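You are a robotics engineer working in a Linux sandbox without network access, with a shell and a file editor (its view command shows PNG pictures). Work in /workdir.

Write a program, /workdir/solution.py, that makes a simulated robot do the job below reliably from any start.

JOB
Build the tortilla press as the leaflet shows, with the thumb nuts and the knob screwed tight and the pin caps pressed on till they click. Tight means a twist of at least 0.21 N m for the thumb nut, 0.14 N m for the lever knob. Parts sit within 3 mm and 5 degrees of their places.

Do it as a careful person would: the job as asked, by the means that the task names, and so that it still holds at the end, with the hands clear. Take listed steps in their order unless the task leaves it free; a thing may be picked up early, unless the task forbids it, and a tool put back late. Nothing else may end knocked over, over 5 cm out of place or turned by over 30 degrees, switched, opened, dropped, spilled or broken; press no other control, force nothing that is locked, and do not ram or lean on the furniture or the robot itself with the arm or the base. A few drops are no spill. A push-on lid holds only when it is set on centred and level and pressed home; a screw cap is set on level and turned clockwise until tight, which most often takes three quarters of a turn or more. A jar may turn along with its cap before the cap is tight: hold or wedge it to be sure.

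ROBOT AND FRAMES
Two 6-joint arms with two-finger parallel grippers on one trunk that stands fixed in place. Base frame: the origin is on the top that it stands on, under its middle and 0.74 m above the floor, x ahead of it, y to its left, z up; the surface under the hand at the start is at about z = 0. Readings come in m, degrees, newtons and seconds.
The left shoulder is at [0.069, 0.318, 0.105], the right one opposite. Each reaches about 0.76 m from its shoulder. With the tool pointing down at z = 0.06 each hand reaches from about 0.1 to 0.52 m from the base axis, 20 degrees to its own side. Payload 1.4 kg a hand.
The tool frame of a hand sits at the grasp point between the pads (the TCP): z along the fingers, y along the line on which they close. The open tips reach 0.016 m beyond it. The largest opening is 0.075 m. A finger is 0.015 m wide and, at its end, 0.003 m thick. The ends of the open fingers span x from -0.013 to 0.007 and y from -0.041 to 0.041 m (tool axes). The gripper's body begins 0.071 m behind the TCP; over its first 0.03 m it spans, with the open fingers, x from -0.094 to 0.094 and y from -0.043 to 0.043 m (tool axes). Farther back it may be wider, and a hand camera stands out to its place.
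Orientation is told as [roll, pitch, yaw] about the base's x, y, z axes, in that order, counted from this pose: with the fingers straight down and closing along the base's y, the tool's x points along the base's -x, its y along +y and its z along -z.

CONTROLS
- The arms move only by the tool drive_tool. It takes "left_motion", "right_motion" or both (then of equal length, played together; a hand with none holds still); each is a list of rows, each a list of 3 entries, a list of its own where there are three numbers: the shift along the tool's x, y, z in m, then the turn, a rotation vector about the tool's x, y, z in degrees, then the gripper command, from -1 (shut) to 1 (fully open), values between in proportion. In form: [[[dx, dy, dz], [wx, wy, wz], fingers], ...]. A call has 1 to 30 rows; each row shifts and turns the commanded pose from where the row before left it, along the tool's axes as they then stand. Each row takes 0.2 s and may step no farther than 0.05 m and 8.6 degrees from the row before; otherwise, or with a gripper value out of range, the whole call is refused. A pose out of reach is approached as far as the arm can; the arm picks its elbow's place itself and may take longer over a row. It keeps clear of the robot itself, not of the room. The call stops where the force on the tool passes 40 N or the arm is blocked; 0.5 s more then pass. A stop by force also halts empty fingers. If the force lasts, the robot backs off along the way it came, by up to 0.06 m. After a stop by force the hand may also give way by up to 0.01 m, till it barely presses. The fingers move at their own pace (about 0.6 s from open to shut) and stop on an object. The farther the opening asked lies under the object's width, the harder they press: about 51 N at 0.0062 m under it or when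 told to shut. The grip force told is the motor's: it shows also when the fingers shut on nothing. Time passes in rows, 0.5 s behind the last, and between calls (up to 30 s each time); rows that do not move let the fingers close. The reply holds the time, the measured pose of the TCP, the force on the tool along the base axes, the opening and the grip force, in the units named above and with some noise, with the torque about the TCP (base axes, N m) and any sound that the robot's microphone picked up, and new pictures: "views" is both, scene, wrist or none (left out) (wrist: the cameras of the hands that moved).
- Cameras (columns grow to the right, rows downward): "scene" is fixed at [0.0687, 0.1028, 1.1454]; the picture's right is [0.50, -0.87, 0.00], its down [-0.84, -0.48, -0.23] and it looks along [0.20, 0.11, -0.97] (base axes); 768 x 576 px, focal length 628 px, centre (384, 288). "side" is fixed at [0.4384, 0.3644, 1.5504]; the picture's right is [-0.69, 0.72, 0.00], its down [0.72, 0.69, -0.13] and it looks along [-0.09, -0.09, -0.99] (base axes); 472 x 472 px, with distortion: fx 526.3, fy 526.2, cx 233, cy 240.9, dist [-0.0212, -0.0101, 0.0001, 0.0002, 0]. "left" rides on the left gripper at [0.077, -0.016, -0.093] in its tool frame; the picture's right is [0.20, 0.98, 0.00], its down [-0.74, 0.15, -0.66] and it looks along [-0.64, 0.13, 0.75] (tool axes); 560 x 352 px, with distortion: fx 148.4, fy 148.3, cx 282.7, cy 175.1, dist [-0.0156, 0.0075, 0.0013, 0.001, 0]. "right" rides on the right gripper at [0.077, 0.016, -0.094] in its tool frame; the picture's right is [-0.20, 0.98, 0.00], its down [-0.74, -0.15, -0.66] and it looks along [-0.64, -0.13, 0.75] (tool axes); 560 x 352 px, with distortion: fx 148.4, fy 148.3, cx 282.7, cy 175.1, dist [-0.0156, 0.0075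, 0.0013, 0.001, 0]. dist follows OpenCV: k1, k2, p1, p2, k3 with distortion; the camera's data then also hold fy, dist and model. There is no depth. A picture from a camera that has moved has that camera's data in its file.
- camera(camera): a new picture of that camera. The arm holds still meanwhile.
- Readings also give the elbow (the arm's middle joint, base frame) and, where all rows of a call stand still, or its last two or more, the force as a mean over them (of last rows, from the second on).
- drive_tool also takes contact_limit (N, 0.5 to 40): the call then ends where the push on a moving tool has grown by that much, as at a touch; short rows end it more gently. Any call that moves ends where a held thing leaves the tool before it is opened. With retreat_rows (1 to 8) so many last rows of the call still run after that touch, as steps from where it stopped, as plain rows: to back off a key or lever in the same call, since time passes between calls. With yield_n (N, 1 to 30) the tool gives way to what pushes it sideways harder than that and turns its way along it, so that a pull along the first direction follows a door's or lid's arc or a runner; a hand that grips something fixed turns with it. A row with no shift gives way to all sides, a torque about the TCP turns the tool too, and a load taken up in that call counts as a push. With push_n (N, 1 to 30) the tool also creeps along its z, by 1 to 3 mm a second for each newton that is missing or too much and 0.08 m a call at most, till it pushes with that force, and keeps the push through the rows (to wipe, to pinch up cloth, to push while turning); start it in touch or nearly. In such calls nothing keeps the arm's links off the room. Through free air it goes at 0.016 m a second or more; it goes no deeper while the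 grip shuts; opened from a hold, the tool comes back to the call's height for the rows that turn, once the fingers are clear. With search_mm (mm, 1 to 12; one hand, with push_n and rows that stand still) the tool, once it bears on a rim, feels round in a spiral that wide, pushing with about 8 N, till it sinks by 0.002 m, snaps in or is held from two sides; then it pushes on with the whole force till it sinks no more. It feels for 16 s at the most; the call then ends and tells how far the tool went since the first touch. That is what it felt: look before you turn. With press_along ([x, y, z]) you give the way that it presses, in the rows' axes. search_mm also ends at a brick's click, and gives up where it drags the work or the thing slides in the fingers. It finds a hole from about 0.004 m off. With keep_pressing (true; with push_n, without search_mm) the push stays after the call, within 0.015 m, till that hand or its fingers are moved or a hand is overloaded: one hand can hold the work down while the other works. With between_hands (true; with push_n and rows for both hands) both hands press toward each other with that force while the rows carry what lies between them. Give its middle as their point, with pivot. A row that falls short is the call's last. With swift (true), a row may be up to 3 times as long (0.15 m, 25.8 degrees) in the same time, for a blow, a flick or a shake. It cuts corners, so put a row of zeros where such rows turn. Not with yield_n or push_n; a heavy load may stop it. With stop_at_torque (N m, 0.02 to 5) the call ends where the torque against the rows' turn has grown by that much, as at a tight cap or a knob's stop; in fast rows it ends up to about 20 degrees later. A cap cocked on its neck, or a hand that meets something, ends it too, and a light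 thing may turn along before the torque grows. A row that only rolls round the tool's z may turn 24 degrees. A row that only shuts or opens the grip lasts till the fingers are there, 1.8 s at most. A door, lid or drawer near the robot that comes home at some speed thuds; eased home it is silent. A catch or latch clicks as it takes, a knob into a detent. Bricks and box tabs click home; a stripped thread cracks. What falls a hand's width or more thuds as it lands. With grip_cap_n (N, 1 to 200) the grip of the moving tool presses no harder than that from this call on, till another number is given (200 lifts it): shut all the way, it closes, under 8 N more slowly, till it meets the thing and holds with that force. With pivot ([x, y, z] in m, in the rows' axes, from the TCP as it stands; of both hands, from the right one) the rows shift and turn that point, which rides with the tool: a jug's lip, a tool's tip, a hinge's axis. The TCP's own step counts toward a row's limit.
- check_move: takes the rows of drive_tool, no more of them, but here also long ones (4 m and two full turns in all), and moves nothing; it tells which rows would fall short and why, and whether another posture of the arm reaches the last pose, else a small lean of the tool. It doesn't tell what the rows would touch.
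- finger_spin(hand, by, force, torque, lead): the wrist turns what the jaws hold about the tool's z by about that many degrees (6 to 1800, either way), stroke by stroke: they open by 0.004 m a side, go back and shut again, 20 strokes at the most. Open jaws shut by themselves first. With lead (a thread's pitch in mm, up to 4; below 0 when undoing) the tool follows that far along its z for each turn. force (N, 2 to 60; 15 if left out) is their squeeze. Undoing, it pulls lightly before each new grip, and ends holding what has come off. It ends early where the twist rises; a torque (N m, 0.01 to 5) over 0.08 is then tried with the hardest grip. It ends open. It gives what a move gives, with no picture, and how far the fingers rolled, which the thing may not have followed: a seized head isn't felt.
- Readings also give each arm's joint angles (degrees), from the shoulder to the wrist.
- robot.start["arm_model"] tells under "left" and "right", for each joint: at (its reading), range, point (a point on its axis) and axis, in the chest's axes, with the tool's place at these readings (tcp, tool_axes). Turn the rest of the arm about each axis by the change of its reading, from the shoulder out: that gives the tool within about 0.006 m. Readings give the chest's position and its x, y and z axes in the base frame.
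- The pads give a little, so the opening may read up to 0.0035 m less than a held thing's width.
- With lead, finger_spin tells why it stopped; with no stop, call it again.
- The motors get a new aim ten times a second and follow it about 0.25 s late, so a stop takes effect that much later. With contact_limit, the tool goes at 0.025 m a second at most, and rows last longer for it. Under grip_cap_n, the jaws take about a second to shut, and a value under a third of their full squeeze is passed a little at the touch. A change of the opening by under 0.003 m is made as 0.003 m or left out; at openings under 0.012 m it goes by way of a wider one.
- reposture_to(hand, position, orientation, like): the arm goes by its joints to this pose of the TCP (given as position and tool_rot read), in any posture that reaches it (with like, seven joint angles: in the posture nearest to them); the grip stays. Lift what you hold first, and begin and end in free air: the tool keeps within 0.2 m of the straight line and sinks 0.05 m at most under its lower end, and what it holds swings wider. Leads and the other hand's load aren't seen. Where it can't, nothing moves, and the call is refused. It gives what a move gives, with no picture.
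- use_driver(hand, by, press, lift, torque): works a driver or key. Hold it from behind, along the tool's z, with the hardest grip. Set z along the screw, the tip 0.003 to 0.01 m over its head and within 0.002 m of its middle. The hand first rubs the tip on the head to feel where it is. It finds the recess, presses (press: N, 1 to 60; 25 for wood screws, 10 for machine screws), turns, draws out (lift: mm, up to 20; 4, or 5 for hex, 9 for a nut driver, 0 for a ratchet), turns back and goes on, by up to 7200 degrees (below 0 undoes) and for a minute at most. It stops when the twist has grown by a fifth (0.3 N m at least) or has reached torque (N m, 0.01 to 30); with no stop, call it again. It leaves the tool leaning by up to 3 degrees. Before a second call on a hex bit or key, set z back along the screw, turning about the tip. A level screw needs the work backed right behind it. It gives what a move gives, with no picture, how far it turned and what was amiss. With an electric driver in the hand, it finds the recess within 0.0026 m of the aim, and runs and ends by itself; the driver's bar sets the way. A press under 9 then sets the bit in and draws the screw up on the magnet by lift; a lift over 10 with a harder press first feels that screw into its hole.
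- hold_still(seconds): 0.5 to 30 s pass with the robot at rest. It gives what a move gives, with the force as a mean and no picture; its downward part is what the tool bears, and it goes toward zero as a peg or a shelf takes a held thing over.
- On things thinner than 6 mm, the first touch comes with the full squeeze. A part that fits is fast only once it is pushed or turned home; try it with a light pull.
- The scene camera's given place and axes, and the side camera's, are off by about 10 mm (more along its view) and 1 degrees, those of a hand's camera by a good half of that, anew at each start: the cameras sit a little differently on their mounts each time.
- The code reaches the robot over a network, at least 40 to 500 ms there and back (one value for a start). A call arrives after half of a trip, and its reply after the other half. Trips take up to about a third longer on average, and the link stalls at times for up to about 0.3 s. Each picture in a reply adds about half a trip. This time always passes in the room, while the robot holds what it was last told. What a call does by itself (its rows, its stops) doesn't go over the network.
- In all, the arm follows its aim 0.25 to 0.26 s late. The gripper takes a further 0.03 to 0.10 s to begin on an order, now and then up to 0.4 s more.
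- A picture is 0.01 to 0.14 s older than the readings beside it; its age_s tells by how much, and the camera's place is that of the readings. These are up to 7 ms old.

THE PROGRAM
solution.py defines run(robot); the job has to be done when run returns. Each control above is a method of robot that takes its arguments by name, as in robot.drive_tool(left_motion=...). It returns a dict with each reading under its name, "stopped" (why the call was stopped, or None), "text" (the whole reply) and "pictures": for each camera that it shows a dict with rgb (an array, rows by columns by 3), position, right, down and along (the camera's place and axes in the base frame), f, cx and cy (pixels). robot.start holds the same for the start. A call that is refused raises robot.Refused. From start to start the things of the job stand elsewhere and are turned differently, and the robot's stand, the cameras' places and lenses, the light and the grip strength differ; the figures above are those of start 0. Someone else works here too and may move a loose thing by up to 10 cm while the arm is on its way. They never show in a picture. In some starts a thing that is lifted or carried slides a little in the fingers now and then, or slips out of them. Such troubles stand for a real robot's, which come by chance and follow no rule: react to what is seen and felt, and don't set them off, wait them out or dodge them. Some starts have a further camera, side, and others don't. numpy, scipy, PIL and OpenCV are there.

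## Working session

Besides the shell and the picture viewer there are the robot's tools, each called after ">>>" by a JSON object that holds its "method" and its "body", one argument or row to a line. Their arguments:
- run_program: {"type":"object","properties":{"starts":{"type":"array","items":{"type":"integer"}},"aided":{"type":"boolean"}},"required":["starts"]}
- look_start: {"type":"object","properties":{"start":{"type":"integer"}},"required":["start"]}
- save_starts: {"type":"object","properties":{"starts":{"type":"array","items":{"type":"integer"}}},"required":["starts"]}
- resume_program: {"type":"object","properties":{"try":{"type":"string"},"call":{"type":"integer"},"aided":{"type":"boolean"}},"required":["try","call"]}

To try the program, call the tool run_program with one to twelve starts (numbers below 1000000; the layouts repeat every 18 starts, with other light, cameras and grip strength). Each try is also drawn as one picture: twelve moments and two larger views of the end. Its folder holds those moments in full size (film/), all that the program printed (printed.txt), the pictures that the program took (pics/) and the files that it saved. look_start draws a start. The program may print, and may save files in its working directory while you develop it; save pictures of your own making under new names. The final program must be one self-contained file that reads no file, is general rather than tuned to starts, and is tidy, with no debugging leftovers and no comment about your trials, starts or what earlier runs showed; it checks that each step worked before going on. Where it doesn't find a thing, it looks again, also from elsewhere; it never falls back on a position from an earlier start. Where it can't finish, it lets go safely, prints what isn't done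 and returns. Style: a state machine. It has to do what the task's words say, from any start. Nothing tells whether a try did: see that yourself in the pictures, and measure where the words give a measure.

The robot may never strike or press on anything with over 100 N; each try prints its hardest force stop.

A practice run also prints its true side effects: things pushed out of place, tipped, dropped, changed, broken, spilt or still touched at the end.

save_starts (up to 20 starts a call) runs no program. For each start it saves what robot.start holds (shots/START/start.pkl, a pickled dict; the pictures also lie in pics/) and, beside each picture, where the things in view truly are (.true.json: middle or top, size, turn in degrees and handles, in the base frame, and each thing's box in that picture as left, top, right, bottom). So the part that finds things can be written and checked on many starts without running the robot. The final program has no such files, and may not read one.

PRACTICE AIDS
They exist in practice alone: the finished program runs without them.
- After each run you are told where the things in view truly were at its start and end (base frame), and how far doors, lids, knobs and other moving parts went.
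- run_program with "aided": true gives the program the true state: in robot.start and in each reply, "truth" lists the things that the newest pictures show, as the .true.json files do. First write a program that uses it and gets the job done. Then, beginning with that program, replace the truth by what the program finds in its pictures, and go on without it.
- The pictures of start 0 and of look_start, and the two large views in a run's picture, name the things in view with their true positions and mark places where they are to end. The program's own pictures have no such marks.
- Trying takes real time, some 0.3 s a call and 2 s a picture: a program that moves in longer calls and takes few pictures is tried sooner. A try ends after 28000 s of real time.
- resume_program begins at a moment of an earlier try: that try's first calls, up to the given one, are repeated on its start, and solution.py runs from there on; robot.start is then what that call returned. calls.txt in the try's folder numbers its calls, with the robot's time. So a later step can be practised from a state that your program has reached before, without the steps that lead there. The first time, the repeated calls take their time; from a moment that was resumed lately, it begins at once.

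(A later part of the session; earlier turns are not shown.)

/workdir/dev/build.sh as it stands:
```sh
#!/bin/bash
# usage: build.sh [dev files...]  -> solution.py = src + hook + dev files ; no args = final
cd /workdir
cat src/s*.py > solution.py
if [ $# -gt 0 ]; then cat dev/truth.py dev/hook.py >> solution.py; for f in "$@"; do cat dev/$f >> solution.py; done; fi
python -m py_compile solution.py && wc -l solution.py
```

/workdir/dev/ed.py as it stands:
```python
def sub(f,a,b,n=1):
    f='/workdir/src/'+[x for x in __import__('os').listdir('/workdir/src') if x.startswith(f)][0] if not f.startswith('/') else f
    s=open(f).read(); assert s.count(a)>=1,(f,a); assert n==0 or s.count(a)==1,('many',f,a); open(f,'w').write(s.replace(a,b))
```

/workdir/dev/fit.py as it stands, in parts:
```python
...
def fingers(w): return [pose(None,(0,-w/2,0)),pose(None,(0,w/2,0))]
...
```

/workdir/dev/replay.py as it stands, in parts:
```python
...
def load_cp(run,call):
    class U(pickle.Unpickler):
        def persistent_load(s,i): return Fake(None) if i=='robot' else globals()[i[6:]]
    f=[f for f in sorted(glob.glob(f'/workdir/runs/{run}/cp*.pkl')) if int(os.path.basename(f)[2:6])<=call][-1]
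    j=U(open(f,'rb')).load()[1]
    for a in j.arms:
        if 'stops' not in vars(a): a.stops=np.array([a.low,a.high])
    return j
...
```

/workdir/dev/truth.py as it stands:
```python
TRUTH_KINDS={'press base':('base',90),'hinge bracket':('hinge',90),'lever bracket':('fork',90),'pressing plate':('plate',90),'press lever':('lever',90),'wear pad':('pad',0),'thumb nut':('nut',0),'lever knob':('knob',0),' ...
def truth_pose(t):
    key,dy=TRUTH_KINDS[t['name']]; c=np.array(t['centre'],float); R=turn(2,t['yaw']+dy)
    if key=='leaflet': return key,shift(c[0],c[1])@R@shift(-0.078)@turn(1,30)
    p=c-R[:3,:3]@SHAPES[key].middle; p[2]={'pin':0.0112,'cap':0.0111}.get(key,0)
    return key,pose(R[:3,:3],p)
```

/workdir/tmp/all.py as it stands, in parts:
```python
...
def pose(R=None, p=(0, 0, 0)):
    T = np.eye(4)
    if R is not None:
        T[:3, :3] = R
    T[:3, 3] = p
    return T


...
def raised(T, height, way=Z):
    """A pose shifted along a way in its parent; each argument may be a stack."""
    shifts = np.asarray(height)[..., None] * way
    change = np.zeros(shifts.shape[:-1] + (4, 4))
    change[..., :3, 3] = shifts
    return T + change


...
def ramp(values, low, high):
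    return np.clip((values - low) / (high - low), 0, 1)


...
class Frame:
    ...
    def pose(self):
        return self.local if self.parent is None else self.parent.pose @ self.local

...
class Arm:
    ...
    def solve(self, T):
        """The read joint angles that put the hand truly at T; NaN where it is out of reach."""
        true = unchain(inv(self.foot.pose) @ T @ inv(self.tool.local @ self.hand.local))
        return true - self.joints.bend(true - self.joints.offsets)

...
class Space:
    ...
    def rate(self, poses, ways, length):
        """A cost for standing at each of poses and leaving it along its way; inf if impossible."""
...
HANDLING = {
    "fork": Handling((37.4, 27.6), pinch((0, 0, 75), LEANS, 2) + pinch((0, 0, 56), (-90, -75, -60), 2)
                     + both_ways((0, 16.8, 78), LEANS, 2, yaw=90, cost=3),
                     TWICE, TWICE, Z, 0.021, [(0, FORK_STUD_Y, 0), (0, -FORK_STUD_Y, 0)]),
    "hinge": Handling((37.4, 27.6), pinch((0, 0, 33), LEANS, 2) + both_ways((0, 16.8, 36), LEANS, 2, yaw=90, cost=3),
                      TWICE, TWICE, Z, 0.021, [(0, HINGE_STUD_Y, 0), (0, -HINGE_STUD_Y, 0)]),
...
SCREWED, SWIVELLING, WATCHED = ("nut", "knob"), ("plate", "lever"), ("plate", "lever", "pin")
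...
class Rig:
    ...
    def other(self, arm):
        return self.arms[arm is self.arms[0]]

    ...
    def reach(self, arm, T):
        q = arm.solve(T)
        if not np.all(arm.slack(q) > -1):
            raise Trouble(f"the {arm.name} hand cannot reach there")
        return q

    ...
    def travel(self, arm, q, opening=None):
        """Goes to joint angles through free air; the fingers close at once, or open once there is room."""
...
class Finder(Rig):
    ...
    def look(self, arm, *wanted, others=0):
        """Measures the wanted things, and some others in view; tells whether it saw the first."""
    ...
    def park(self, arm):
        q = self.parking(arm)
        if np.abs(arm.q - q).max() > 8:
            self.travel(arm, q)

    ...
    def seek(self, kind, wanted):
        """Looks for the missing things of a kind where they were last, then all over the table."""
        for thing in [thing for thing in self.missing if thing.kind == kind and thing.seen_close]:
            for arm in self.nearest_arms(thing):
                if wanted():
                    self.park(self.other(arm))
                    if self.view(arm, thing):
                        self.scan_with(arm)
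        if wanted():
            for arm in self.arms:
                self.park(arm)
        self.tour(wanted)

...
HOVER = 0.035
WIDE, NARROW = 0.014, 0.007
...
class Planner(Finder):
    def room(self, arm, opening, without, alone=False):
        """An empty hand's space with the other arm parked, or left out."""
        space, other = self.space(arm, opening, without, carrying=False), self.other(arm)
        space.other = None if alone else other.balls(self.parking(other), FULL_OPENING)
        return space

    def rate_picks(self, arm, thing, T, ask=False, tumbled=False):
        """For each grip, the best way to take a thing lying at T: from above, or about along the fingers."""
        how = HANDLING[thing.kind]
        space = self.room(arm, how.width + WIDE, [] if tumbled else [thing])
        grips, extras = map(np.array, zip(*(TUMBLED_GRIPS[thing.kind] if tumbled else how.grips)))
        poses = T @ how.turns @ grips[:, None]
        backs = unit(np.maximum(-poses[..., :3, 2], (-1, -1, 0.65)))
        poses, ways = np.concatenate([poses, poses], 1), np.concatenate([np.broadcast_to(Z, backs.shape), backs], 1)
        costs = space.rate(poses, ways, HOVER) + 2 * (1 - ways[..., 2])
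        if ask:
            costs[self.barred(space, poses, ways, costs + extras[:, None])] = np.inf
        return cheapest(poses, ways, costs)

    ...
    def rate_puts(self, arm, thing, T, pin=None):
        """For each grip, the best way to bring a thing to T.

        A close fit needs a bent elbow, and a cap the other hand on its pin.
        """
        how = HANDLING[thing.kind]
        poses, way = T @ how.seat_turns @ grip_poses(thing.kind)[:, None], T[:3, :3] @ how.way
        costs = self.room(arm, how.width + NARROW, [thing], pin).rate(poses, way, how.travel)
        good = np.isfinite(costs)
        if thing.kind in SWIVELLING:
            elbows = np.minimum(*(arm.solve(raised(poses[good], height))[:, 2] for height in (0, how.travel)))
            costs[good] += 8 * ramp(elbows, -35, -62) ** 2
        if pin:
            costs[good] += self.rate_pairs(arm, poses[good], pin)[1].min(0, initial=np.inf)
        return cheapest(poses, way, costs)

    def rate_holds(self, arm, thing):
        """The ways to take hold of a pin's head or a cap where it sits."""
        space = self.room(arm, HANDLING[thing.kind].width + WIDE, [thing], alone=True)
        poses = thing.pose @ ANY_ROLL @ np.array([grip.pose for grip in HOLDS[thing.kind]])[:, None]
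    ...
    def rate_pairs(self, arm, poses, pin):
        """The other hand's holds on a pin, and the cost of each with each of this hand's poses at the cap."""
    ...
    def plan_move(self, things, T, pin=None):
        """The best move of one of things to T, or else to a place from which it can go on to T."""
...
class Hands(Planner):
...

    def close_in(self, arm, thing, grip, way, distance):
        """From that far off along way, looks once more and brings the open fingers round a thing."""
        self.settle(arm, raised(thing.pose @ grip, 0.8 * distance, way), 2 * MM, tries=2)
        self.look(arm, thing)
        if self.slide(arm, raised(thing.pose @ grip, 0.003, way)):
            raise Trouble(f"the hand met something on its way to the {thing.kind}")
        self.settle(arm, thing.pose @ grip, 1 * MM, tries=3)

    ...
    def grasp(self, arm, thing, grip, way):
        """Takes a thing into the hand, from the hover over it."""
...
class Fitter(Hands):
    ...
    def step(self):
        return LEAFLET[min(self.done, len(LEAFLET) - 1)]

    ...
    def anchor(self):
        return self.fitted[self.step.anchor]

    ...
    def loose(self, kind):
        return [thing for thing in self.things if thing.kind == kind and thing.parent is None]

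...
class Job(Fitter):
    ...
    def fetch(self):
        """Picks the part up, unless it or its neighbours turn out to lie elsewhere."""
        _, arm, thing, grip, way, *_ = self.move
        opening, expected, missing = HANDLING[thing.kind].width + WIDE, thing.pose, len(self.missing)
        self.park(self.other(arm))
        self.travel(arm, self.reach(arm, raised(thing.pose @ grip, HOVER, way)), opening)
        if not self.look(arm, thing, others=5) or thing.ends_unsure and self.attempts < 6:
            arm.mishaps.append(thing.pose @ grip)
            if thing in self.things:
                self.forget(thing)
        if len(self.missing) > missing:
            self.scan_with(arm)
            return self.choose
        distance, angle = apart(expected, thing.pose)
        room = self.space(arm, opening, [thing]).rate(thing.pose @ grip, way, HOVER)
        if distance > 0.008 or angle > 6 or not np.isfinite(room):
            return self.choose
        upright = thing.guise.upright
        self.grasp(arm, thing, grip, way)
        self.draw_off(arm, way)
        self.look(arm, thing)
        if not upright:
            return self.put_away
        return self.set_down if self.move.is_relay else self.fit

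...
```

```bash
cd /workdir/dev; export OMP_NUM_THREADS=1; python - <<'E'
from ed import *
sub('s10','''    def rate_picks(self, arm, thing, T, ask=False, tumbled=False):
        """For each grip, the best way to take a thing lying at T: from above, or about along the fingers."""
        how = HANDLING[thing.kind]
        space = self.room(arm, how.width + WIDE, [] if tumbled else [thing])
''','''    def rate_openings(self, arm, kind, without, poses, ways):
        """The costs of picks with the fingers opened wide, and with them opened only narrowly."""
        return [self.room(arm, HANDLING[kind].width + spare, without).rate(poses, ways, HOVER) + cost
                for spare, cost in ((WIDE, 0), (NARROW, 4))]

    def rate_picks(self, arm, thing, T, ask=False, tumbled=False):
        """For each grip, the best way to take a thing lying at T: from above, or about along the fingers."""
        how, without = HANDLING[thing.kind], [] if tumbled else [thing]
''')
sub('s10','''        costs = space.rate(poses, ways, HOVER) + 2 * (1 - ways[..., 2])
        if ask:
''','''        costs = np.minimum(*self.rate_openings(arm, thing.kind, without, poses, ways)) + 2 * (1 - ways[..., 2])
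        if ask:
            space = self.room(arm, how.width + WIDE, without)
''')
sub('s11','''    def close_in(self, arm, thing, grip, way, distance):''','''    def hover_over(self, arm, thing, grip, way):
        """Brings the open fingers over a thing; they open less where there is little room."""
        wide, narrow = self.rate_openings(arm, thing.kind, [thing], thing.pose @ grip, way)
        self.park(self.other(arm))
        self.travel(arm, self.reach(arm, raised(thing.pose @ grip, HOVER, way)),
                    HANDLING[thing.kind].width + (NARROW if narrow < wide else WIDE))

    def close_in(self, arm, thing, grip, way, distance):''')
sub('s12','''        self.park(self.other(arm))
        self.travel(arm, self.reach(arm, raised(thing.pose @ grip, HOVER, way)), HANDLING[thing.kind].width + WIDE)
        self.look(arm, thing, self.base)
        self.grasp(arm, thing, grip, way)''','''        self.hover_over(arm, thing, grip, way)
        self.look(arm, thing, self.base)
        self.grasp(arm, thing, grip, way)''')
sub('s12','''        opening, expected, missing = HANDLING[thing.kind].width + WIDE, thing.pose, len(self.missing)
        self.park(self.other(arm))
        self.travel(arm, self.reach(arm, raised(thing.pose @ grip, HOVER, way)), opening)
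''','''        expected, missing = thing.pose, len(self.missing)
        self.hover_over(arm, thing, grip, way)
''')
sub('s12','''        room = self.space(arm, opening, [thing]).rate(''','''        room = self.space(arm, arm.opening, [thing]).rate(''')
E
bash build.sh; cat > t_134d.py <<'E'
from replay import *
for run,call in(('056_start134',808),('056_start126',918)):
    job=load_cp(run,call); job.park=lambda a:None; job.set_fingers=lambda a,o:None; job.permits=lambda a:True
    T=job.anchor.pose@job.step.seat
    for n in range(3):
        t0=time.time(); m=job.plan_move(job.loose('cap'),T,job.pin); print(run,m.arm.name,round(m.cost,1),m.is_relay,m.place[:3,3],m.arm.solve(m.place@m.grip).round(),job.rate_openings(m.arm,'cap',[m.thing],m.thing.pose@m.grip,m.way),f'{time.time()-t0:.1f}s')
        m.thing.local=m.place
        if not m.is_relay: break
E
python t_134d.py; grep -n -a -B14 "TROUBLE the right hand cannot reach" ../runs/056_start126/log.txt | cut -c1-170;  grep -n -a -B6 "TROUBLE the right hand cannot reach" ../runs/055_start120/log.txt | cut -c1-170
```

```text
3099 solution.py
056_start134 left 11.8 True [0.4016 0.096  0.0111] [-26.  38. -13.  67.  -1. -40.] [np.float64(inf), np.float64(4.922009937654179)] 0.8s
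056_start134 right 4.6 False [0.2389 0.2258 0.1041] [ 67.  47. -45.  59.  13. -18.] [np.float64(0.10957054713065063), np.float64(4.1095702253576585)] 0.2s
056_start126 right 4.8 False [0.2505 0.2249 0.1042] [ 66.  45. -43.  55.  15. -21.] [np.float64(0.1576053967247804), np.float64(4.157595702514576)] 0.2s
966-[490 988s] picture right crept 0.2 
967-[490 988s]    see nut OK 0.40/50 0.40/50 0.41/45 d [-0.  -0.   0.  -0.1 -0.  -0. ] sd [0.49 0.68 0.29 1.19 0.89 0.16] 0.14s
968-[490 988s] STATE fit thumb nut 4
969-[491 995s] drive_tool r n=20 p=[480.1  174.82  68.21] lag=[ 0.41 -1.85  1.2 ] dq=[ 0.08 -2.11  4.98 -2.21  0.2  -0.49] F=[6.8, 7.8, 1.1] M=[-0.11, 0.1, 0.04] w=26.2/5
970-[492 996s] picture right crept 2.5 
971-[493 996s] picture right crept 0.1 
972-[493 996s]    see base OK 0.36/779 0.37/781 0.36/781 d [ 0.7 -1.  -0.2  0.   0.  -0.3] sd [0.39 0.48 0.26 0.1  0.12 0.19] 0.37s
973-[493 996s]    see nut OK 0.41/57 0.41/62 0.45/62 d [-0.1  0.1  0.1  0.6  0.3  0. ] sd [0.45 0.66 0.24 0.98 0.8  0.15] 0.10s
974-[494 1000s] drive_tool r n=14 p=[479.74 173.45  67.88] lag=[-0.01 -1.94  1.06] dq=[ 0.15 -2.2   5.12 -2.05 -0.04 -0.32] F=[1.4, 1.1, -0.3] M=[-0.01, 0.0, 0.01] w=26.2
975-[495 1004s] drive_tool r n=14 p=[481.49 175.22  61.44] lag=[ 0.47  0.84 -5.26] dq=[ 0.18 -0.52  2.8  -1.11 -0.08 -0.02] F=[-0.2, 0.3, -0.7] M=[0.0, -0.04, 0.01] w=26.
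976-[496 1007s] drive_tool r n=14 p=[481.01 174.52  69.32] lag=[0.08 0.05 2.55] dq=[ 0.19 -0.32  1.63 -0.3  -0.03 -0.34] F=[-0.1, 1.0, -0.1] M=[-0.03, 0.0, 0.02] w=26.2/5
977-[497 1008s] picture right crept 0.1 
978-[497 1008s]    see base OK 0.40/808 0.38/808 0.37/812 d [0.3 0.5 0.3 0.  0.  0. ] sd [0.34 0.41 0.26 0.09 0.12 0.16] 0.40s
979-[497 1008s]    see nut OK 0.39/60 0.40/60 0.43/66 d [-0.1  0.1  0.1  0.6  0.4  0. ] sd [0.42 0.64 0.21 0.84 0.72 0.16] 0.10s
980:[497 1008s] TROUBLE the right hand cannot reach there
961-[360 1014s] drive_tool r n=14 p=[456.89  28.08  71.07] lag=[-0.13 -1.75 -0.17] dq=[-0.09 -1.08  3.05 -1.48 -0.13  0.09] F=[-0.3, -1.3, -0.5] M=[-0.01, -0.03, -0.03] w
962-[361 1017s] drive_tool r n=14 p=[457.    28.87  70.36] lag=[-0.91  0.38 -0.86] dq=[ 0.   -2.84  6.73 -3.61 -0.04  0.1 ] F=[-1.6, -0.4, -0.5] M=[-0.01, -0.02, -0.02] w
963-[362 1021s] drive_tool r n=14 p=[454.71  26.81  65.45] lag=[-2.38 -2.98 -5.79] dq=[-0.12 -2.71  5.79 -3.44  0.   -0.  ] F=[2.3, 0.1, 1.2] M=[-0.02, 0.01, 0.02] w=24.9
964-[362 1021s] WORK 5.2 [-4.19  0.54  5.16  0.12  1.26  0.13]
965-[363 1024s] drive_tool r n=10 p=[453.99  26.61  64.56] lag=[-4.02 -2.13  6.28] dq=[-0.06 -2.23  1.71 -0.67  0.09  0.21] F=[1.5, 1.1, 4.8] M=[0.0, 0.02, -0.04] w=24.9/
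966-[363 1024s] WORK 4.3 [-4.65  0.89  4.3   0.2   0.77 -0.18]
967:[363 1024s] TROUBLE the right hand cannot reach there
```

```bash
cd /workdir/dev; export OMP_NUM_THREADS=1; python - <<'E'
from ed import *
sub('s10','''        if thing.kind in SWIVELLING:
            elbows = np.minimum(*(arm.solve(raised(poses[good], height))[:, 2] for height in (0, how.travel)))
            costs[good] += 8 * ramp(elbows, -35, -62) ** 2
        if pin:
            costs[good] += self.rate_pairs(arm, poses[good], pin)[1].min(0, initial=np.inf)
''','''        if pin:
            costs[good] += self.rate_pairs(arm, poses[good], pin)[1].min(0, initial=np.inf)
        else:
            elbows = np.minimum(*(arm.solve(raised(poses[good], far, way))[:, 2] for far in (0, how.travel)))
            costs[good] += 8 * ramp(elbows, *((-35, -62) if thing.kind in SWIVELLING else (-48, -66))) ** 2
''')
E
bash build.sh >/dev/null; (python t_plan.py 0 1 2 3 4 5 6 7 8 > ../tmp/plan_a0.txt) & (python t_plan.py 9 10 11 12 13 14 15 16 17 > ../tmp/plan_a1.txt); wait; python - <<'E'
A=[l.split() for f in '01' for l in open(f'/workdir/tmp/plan_b{f}.txt')]; B=[l.split() for f in '01' for l in open(f'/workdir/tmp/plan_a{f}.txt')]
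for a,b in zip(A,B): print(a[0],a[1],b[1],[f'{x}->{y}' for x,y in zip(a[2:],b[2:]) if x!=y])
E
```

```text
0 7s 7s ['nut:R1.2<20>(l180@9)->nut:R1.4<20>(l180@9)', 'cap:R3.4->cap:R3.8']
1 12s 11s []
2 8s 7s ['pad:R2.6->pad:R3.5']
3 7s 6s []
4 9s 8s []
5 8s 10s []
6 5s 6s []
7 4s 5s []
8 8s 11s ['cap:R5.1->cap:R5.8']
9 6s 5s ['nut:R0.1(r84@9)->nut:L0.2(r84@9)', 'nut:L0.0(l132@9)->nut:L0.1(l132@9)', 'nut:L0.1(l180@9)->nut:L0.7(l180@9)']
10 7s 7s ['hinge:R0.1->hinge:R0.2']
11 6s 9s []
12 5s 7s ['hinge:L3.6->hinge:L3.8']
13 5s 7s []
14 7s 9s ['cap:~L3.4R3.3->cap:~L3.7R3.5']
15 5s 8s ['hinge:L3.9->hinge:~L3.4L0.2']
16 4s 5s ['nut:R0.3/(r120@27)->nut:L0.4(r120@27)']
17 4s 6s []
```

```bash
cd /workdir; cat dev/build.sh; cat dev/last.py; wc -l src/*
```

```text
#!/bin/bash
# usage: build.sh [dev files...]  -> solution.py = src + hook + dev files ; no args = final
cd /workdir
cat src/s*.py > solution.py
if [ $# -gt 0 ]; then cat dev/truth.py dev/hook.py >> solution.py; for f in "$@"; do cat dev/$f >> solution.py; done; fi
python -m py_compile solution.py && wc -l solution.py
LAST=99; TROUBLES=8; CALLS=1500
   136 src/s01_math.py
   303 src/s02_shapes.py
   233 src/s03_vision.py
   154 src/s04_belief.py
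   222 src/s05_arm.py
   178 src/s06_space.py
   153 src/s07_grips.py
   260 src/s08_rig.py
   537 src/s09_search.py
   259 src/s10_plan.py
   196 src/s11_skills.py
   468 src/s12_job.py
  3099 total
```

```bash
cd /workdir; cat dev/hook.py; cat dev/x16.py; ls runs/056_start126 | grep cp | tail -8; ls runs/056_start134 | grep cp | tail -8
```

```text
# ======================= development hook =======================
import os,sys,pickle,time,glob
np.set_printoptions(precision=2,suppress=True,linewidth=200)
_LOG=open('log.txt','w') if 'runs' in os.getcwd() else sys.stdout
DEV=dict(calls=0,pic=0,last=None,im=None,t=0)
def L(*a):
    print(f"[{DEV['calls']} {DEV['t']:.0f}s]",*a,file=_LOG); _LOG.flush()
def mmdeg(T): d=untwist(T); return np.r_[d[:3]/MM,d[3:]/DEG]
_call=Rig.call
def call(self,control,**kw):
    DEV['calls']+=1
    p0=[a.hand.pose for a in self.arms]; r=_call(self,control,**kw); DEV['t']=r['t']
    if 'views' in kw:
        i=int('right_motion' in kw); a=self.arms[i]; _save_view(self,a.name,r); L('picture',a.name,f'crept {apart(p0[i],a.hand.pose)[0]/MM:.1f}',r['stopped'] or '')
    else:
        s=control
        for a in self.arms:
            if a.name+'_motion' in kw or kw.get('hand')==a.name:
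                s+=f" {a.name[0]} n={len(kw.get(a.name+'_motion',[]))} p={a.hand.pose[:3,3]/MM} lag={(a.as_read(a.q)[:3,3]-a.as_read(a.aim-(a.command(a.q)-a.q))[:3,3])/MM} dq={a.q-a.aim} F={r[a.name+'_wrist_force']} M={r[a.name+'_wrist_torque']} w={a.width/MM:.1f}/{r[a.name+'_finger_force']}"
                with open('joints.txt','a') as f: print(a.name,len(kw.get(a.name+'_motion',[])),-sum(f[2][2] for f in a.joints.load)/9.81,int(a.aim_known),*a.q,*a.aim,*r[a.name+'_wrist_force'],*r[a.name+'_wrist_torque'],file=f)
        extra=[l for l in r['text'].split('\n') if not l.startswith(('left_','right_','left joints allow','right joints allow','t:','chest','stops so far'))]
        L(s,{k:v for k,v in kw.items() if 'motion' not in k and control!='reposture_to'} or '',r['stopped'] or '',' | '.join(extra)[:300])
    return r
Rig.call=call
def _save_view(self,camera,r):
    with open(f"view{DEV['calls']:04d}.pkl",'wb') as f: pickle.dump(dict(camera=camera,data={k:v for k,v in r['pictures'][camera].items() if k!='rgb'},truth=r.get('truth'),arms={a.name:(a.q,a.width,a.camera.pose,a.hand.pose,a.held and self.things.index(a.held)) for a in self.arms},things=[(t.kind,t.pose,t.parent is not None) for t in self.things]),f)
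    DEV['truth']=r.get('truth')
def picture(self,camera):
    DEV['calls']+=1; r=self.robot.camera(camera=camera); _save_view(self,camera,r); return Picture(r['pictures'][camera])
Rig.picture=picture
def _flush():
    if DEV['im'] is not None: cv2.imwrite(DEV['name'],DEV['im'][...,::-1],[cv2.IMWRITE_JPEG_QUALITY,88])
_observe=Rig.observe
_fit_shape=fit_shape
def fit_shape(*a):
    f=_fit_shape(*a); DEV.setdefault('fits',[]).append(f); DEV['args']=a; return f
def observe(self,picture,viewer,thing,*a,**k):
    before=inv(viewer.pose)@thing.pose; t0=time.process_time(); DEV['fits']=[]
    fit=_observe(self,picture,viewer,thing,*a,**k); raw=fit or DEV['fits'][0]; _,shape,_,_,hidden=DEV['args']
    T=inv(viewer.pose)@thing.pose
    if DEV['last'] is not picture:
        DEV['last']=picture; DEV['im']=cv2.resize(picture.rgb,None,fx=2,fy=2,interpolation=cv2.INTER_CUBIC); DEV['name']=f"ov{DEV['calls']:04d}_{picture.size[0]}.jpg"
    U=T if fit or not raw else before@twist(raw.offset)
    i,_=picture.outline(shape,U,hidden,gap=2)
    for u in picture.project(apply(U,shape.rounded(i,inv(U)[:3,3]))): cv2.circle(DEV['im'],(int((u[0]*2+.5)*8),int((u[1]*2+.5)*8)),5,(0,255,0) if fit else (255,0,255),-1,cv2.LINE_AA,3)
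    _flush()
    P=self.belief.relation(viewer,thing)[2]
    L('   see',thing.kind,('OK' if fit is DEV['fits'][0] else 'MOVED') if fit else 'NO',' '.join(f'{r.score:.2f}/{r.size:.0f}' if r else '-' for r in DEV['fits']),'d',mmdeg(inv(before)@U).round(1),'sd',np.sqrt(np.diag(P))/np.r_[[MM]*3,[DEG]*3],f'{time.process_time()-t0:.2f}s')
    return fit
Rig.observe=observe
def _aided_things(rig,leaflet=None):
    for t in rig.robot.start['truth']:
        k,T=truth_pose(t)
        if k!='leaflet': add_thing(rig,k,T)
    if leaflet: add_thing(rig,'leaflet',shift(*leaflet[:2])@turn(2,leaflet[2])@shift(-0.0965)@turn(1,27),8)
def add_thing(rig,k,T,mm=2):
    th=Thing(rig.belief,k,T,spread(0.01,0.01)); th.blur(th.looseness((mm,mm,0.15),(0.05,0.05,mm*0.6))); rig.things.append(th); return th
def truth_report(rig,*kinds):
    for t in rig.reply.get('truth',[]):
        k,T=truth_pose(t)
        if k in kinds: L('TRUTH',{a:b for a,b in t.items() if a not in('box',)})
class _P(pickle.Pickler):
    def persistent_id(self,o):
        if o is DEV.get('robot'): return 'robot'
        if isinstance(o,type) and globals().get(o.__name__) is o and o.__module__==__name__: return 'class:'+o.__name__
        return None
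class _U(pickle.Unpickler):
    def persistent_load(self,i): return DEV['robot'] if i=='robot' else globals()[i[6:]]
def checkpoint(obj,rig,tag=''):
    rig.call('hold_still',seconds=0.5); DEV['robot']=rig.robot; keep=rig.reply; rig.reply={k:v for k,v in keep.items() if k!='pictures'}
    with open(f"cp{DEV['calls']:04d}_{DEV['t']:.2f}.pkl",'wb') as f: _P(f).dump((DEV['calls'],obj))
    rig.reply=keep; L('CHECKPOINT',tag)
def restore(robot):
    if robot.start['t']<0.5: return None
    DEV['robot']=robot; start=os.getcwd().split('_')[-1]
    files=sorted(f for f in glob.glob(f"/workdir/runs/*_{start}/cp*.pkl") if abs(float(f.split('_')[-1][:-4])-robot.start['t'])<0.011)
    exact=bool(files); files=files or sorted((f for f in glob.glob(f"/workdir/runs/{FROM}_{start}/cp*.pkl") if float(f.split('_')[-1][:-4])<robot.start['t']),key=os.path.basename)
    DEV['calls'],obj=_U(open(files[-1],'rb')).load()
    for a in obj.arms if not exact else []: a.take_reading(robot.start); a.aim,a.aim_known,a.opening=a.q,False,a.width
    pass; [setattr(a.joints,'load',[]) for a in obj.arms if not isinstance(a.joints.load,list)]; L('restored',files[-1]); return obj
_drive=Rig.drive
def drive(self,plans,**o):
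    q0={a:(a.q.copy(),a.aim.copy()) for a in plans}
    st=_drive(self,plans,**o)
    if st and 'torque' not in st:
        for a,p in plans.items():
            L('PLAN from',q0[a][0].round(1),'now',a.q.round(1)); [L('  row',i+1,x[0].round(1),(a.as_read(x[0])[:3,3]/MM).round(0)) for i,x in enumerate(p[:30])]
    return st
Rig.drive=drive
_forget=Finder.forget
def forget(self,t): L('FORGET',t.kind,t.centre/MM); _forget(self,t)
Finder.forget=forget
_scan=Finder.scan
def scan(self,*a,**k):
    before=list(self.missing); t0=time.process_time(); _scan(self,*a,**k)
    L('SCAN found',[(t.kind,(t.centre[:2]/MM).round().tolist()) for t in self.things if t in before],'missing',[t.kind for t in self.missing],f'{time.process_time()-t0:.1f}s')
Finder.scan=scan

_permits=Rig.permits
def permits(self,aims):
    DEV['calls']+=1; r=self.robot.check_move(**{arm.name+'_motion':rows_for(arm,[(q,arm.opening) for q in qs]) for arm,qs in aims.items()}); L('ASK',[(a.name,q[-1].round()) for a,q in aims.items()],r['text'][:200]); return 'fall short' not in r['text']
Rig.permits=permits
# whole job with checkpoints at each tick_off / survey end
def _wrap(name):
    f=getattr(Job,name)
    def g(self):
        L('STATE',name,self.step.name); t0=time.process_time()
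        try: r=f(self)
        except Trouble as e:
            L('TROUBLE',e); DEV['troubles']=DEV.get('troubles',0)+1
            if DEV['troubles']>=TROUBLES: L('ABORT'); checkpoint(self,self,'abort'); return None
            raise
        if DEV['calls']>CALLS: L('ABORT calls'); return None
        if name=='choose': m=self.move; L('MOVE',m.arm.name,round(m.cost,2),'relay' if m.is_relay else '',m.thing.centre/MM,'way',m.way,'grip',mmdeg(m.grip).round(0),f'{time.process_time()-t0:.1f}s')
        if name in('tick_off','survey','set_down','tighten') or (name=='fit' and self.step.kind in SCREWED+('cap',)): checkpoint(self,self,f'{name} done={self.done}')
        if name=='finish': self.picture('scene'); [self.picture(a.name) for a in self.arms]
        if name=='tick_off' and self.done>=LAST: return None
        return r
    setattr(Job,name,g)
for _n in 'survey tick_off choose fetch put_away hand_over set_down fit refit tighten press review recover finish give_up'.split(): _wrap(_n)
def _after(cls,name,report):
    f=getattr(cls,name)
    def g(self,*a,**k):
        t0=time.process_time(); r=f(self,*a,**k); report(self,r,time.process_time()-t0,*a,**k); return r
    setattr(cls,name,g)
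_after(Finder,'watch',lambda s,r,t,arm,*a,**k:L('WATCH',arm.name,r,(inv(s.base.pose)@arm.camera.pose)[:3,3]/MM,f'{t:.1f}s'))
_after(Hands,'short_of',lambda s,r,t,arm,T,way:L('WORK',round(r/MM,1),mmdeg(inv(T@arm.held.local)@arm.held.pose)))
_after(Hands,'work_in',lambda s,r,t,*a:L('SHORT',round(r/MM,1)))
_after(Fitter,'screw',lambda s,r,t,th,arm,ax,g,sw:L('SCREWED',arm.name,sw,'lean',round(np.degrees(np.arccos(-g[2,2])))))
_after(Hands,'stroke',lambda s,r,t,arm,th,*a:L('STROKE',a[-1],r[0],round(heading(r[1])),r[1][:3,3]/MM,'left',round(s.thread_left(th)/MM,1)))
_after(Fitter,'take_again',lambda s,r,t,thing,*a:L('RETAKEN',thing.kind))
_after(Finder,'tell_lie',lambda s,r,t,p,v,th:L('LIE',r,th.kind,th.lie,th.lie_proofs,'el',round(np.degrees(np.arcsin(unit(v.pose[:3,3]-th.centre)[2]))),'d',round(norm(v.pose[:3,3]-th.centre)/MM),f'{t:.1f}s'))
_sits=sits
def sits(thing,T,above=0.0):
    r=_sits(thing,T,above); k=HANDLING[thing.kind].keys; who=sys._getframe(1).f_code.co_name
    if who in('insert','check_seat') or not r: L('SITS',who,r,round(norm(apply(inv(T)@thing.pose,k)-k).max()/MM,1),mmdeg(inv(T)@thing.pose))
    return r
_look=Finder.look
def look(self,arm,*w,**k):
    r=_look(self,arm,*w,**k)
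    if sys._getframe(1).f_code.co_name=='review':
        st=[s for s in LEAFLET if s.kind==w[0].kind][0]; L('ASIDE',arm.name,r,apply(inv(self.base.pose@st.seat)@w[0].pose,HANDLING[st.kind].keys)[:,1]/MM)
    return r
Finder.look=look
def run(robot):
    job=restore(robot)
    if job is None: job=Job(robot); state=job.survey
    else:
        if 'base' not in vars(job):
            job.base=job.fitted['base']; job.snaps=0; job.tight=False
            for n,a in(('wear pad','plate'),('knob','lever')):
                if n in job.fitted: job.fitted[n].hand_to(job.fitted[a])
        job.attempts=0; state=job.next_step; job.upset|={globals().get('FORGET')}-{None}
        for t in job.loose(globals().get('FORGET')): job.forget(t)
        if job.done==len(LEAFLET): job.done-=1; job.tight=True
    try: job.run(state)
    except Exception:
        import traceback; traceback.print_exc(file=_LOG); _LOG.flush(); raise
cp0747_1652.50.pkl
cp0796_1765.70.pkl
cp0801_1780.00.pkl
cp0825_1837.50.pkl
cp0870_1950.50.pkl
cp0918_2067.90.pkl
cp0970_2196.30.pkl
cp1100_2535.30.pkl
cp0603_1599.00.pkl
cp0609_1613.00.pkl
cp0630_1659.10.pkl
cp0664_1743.90.pkl
cp0685_1789.70.pkl
cp0741_1926.50.pkl
cp0808_2082.80.pkl
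cp0819_2102.80.pkl
```

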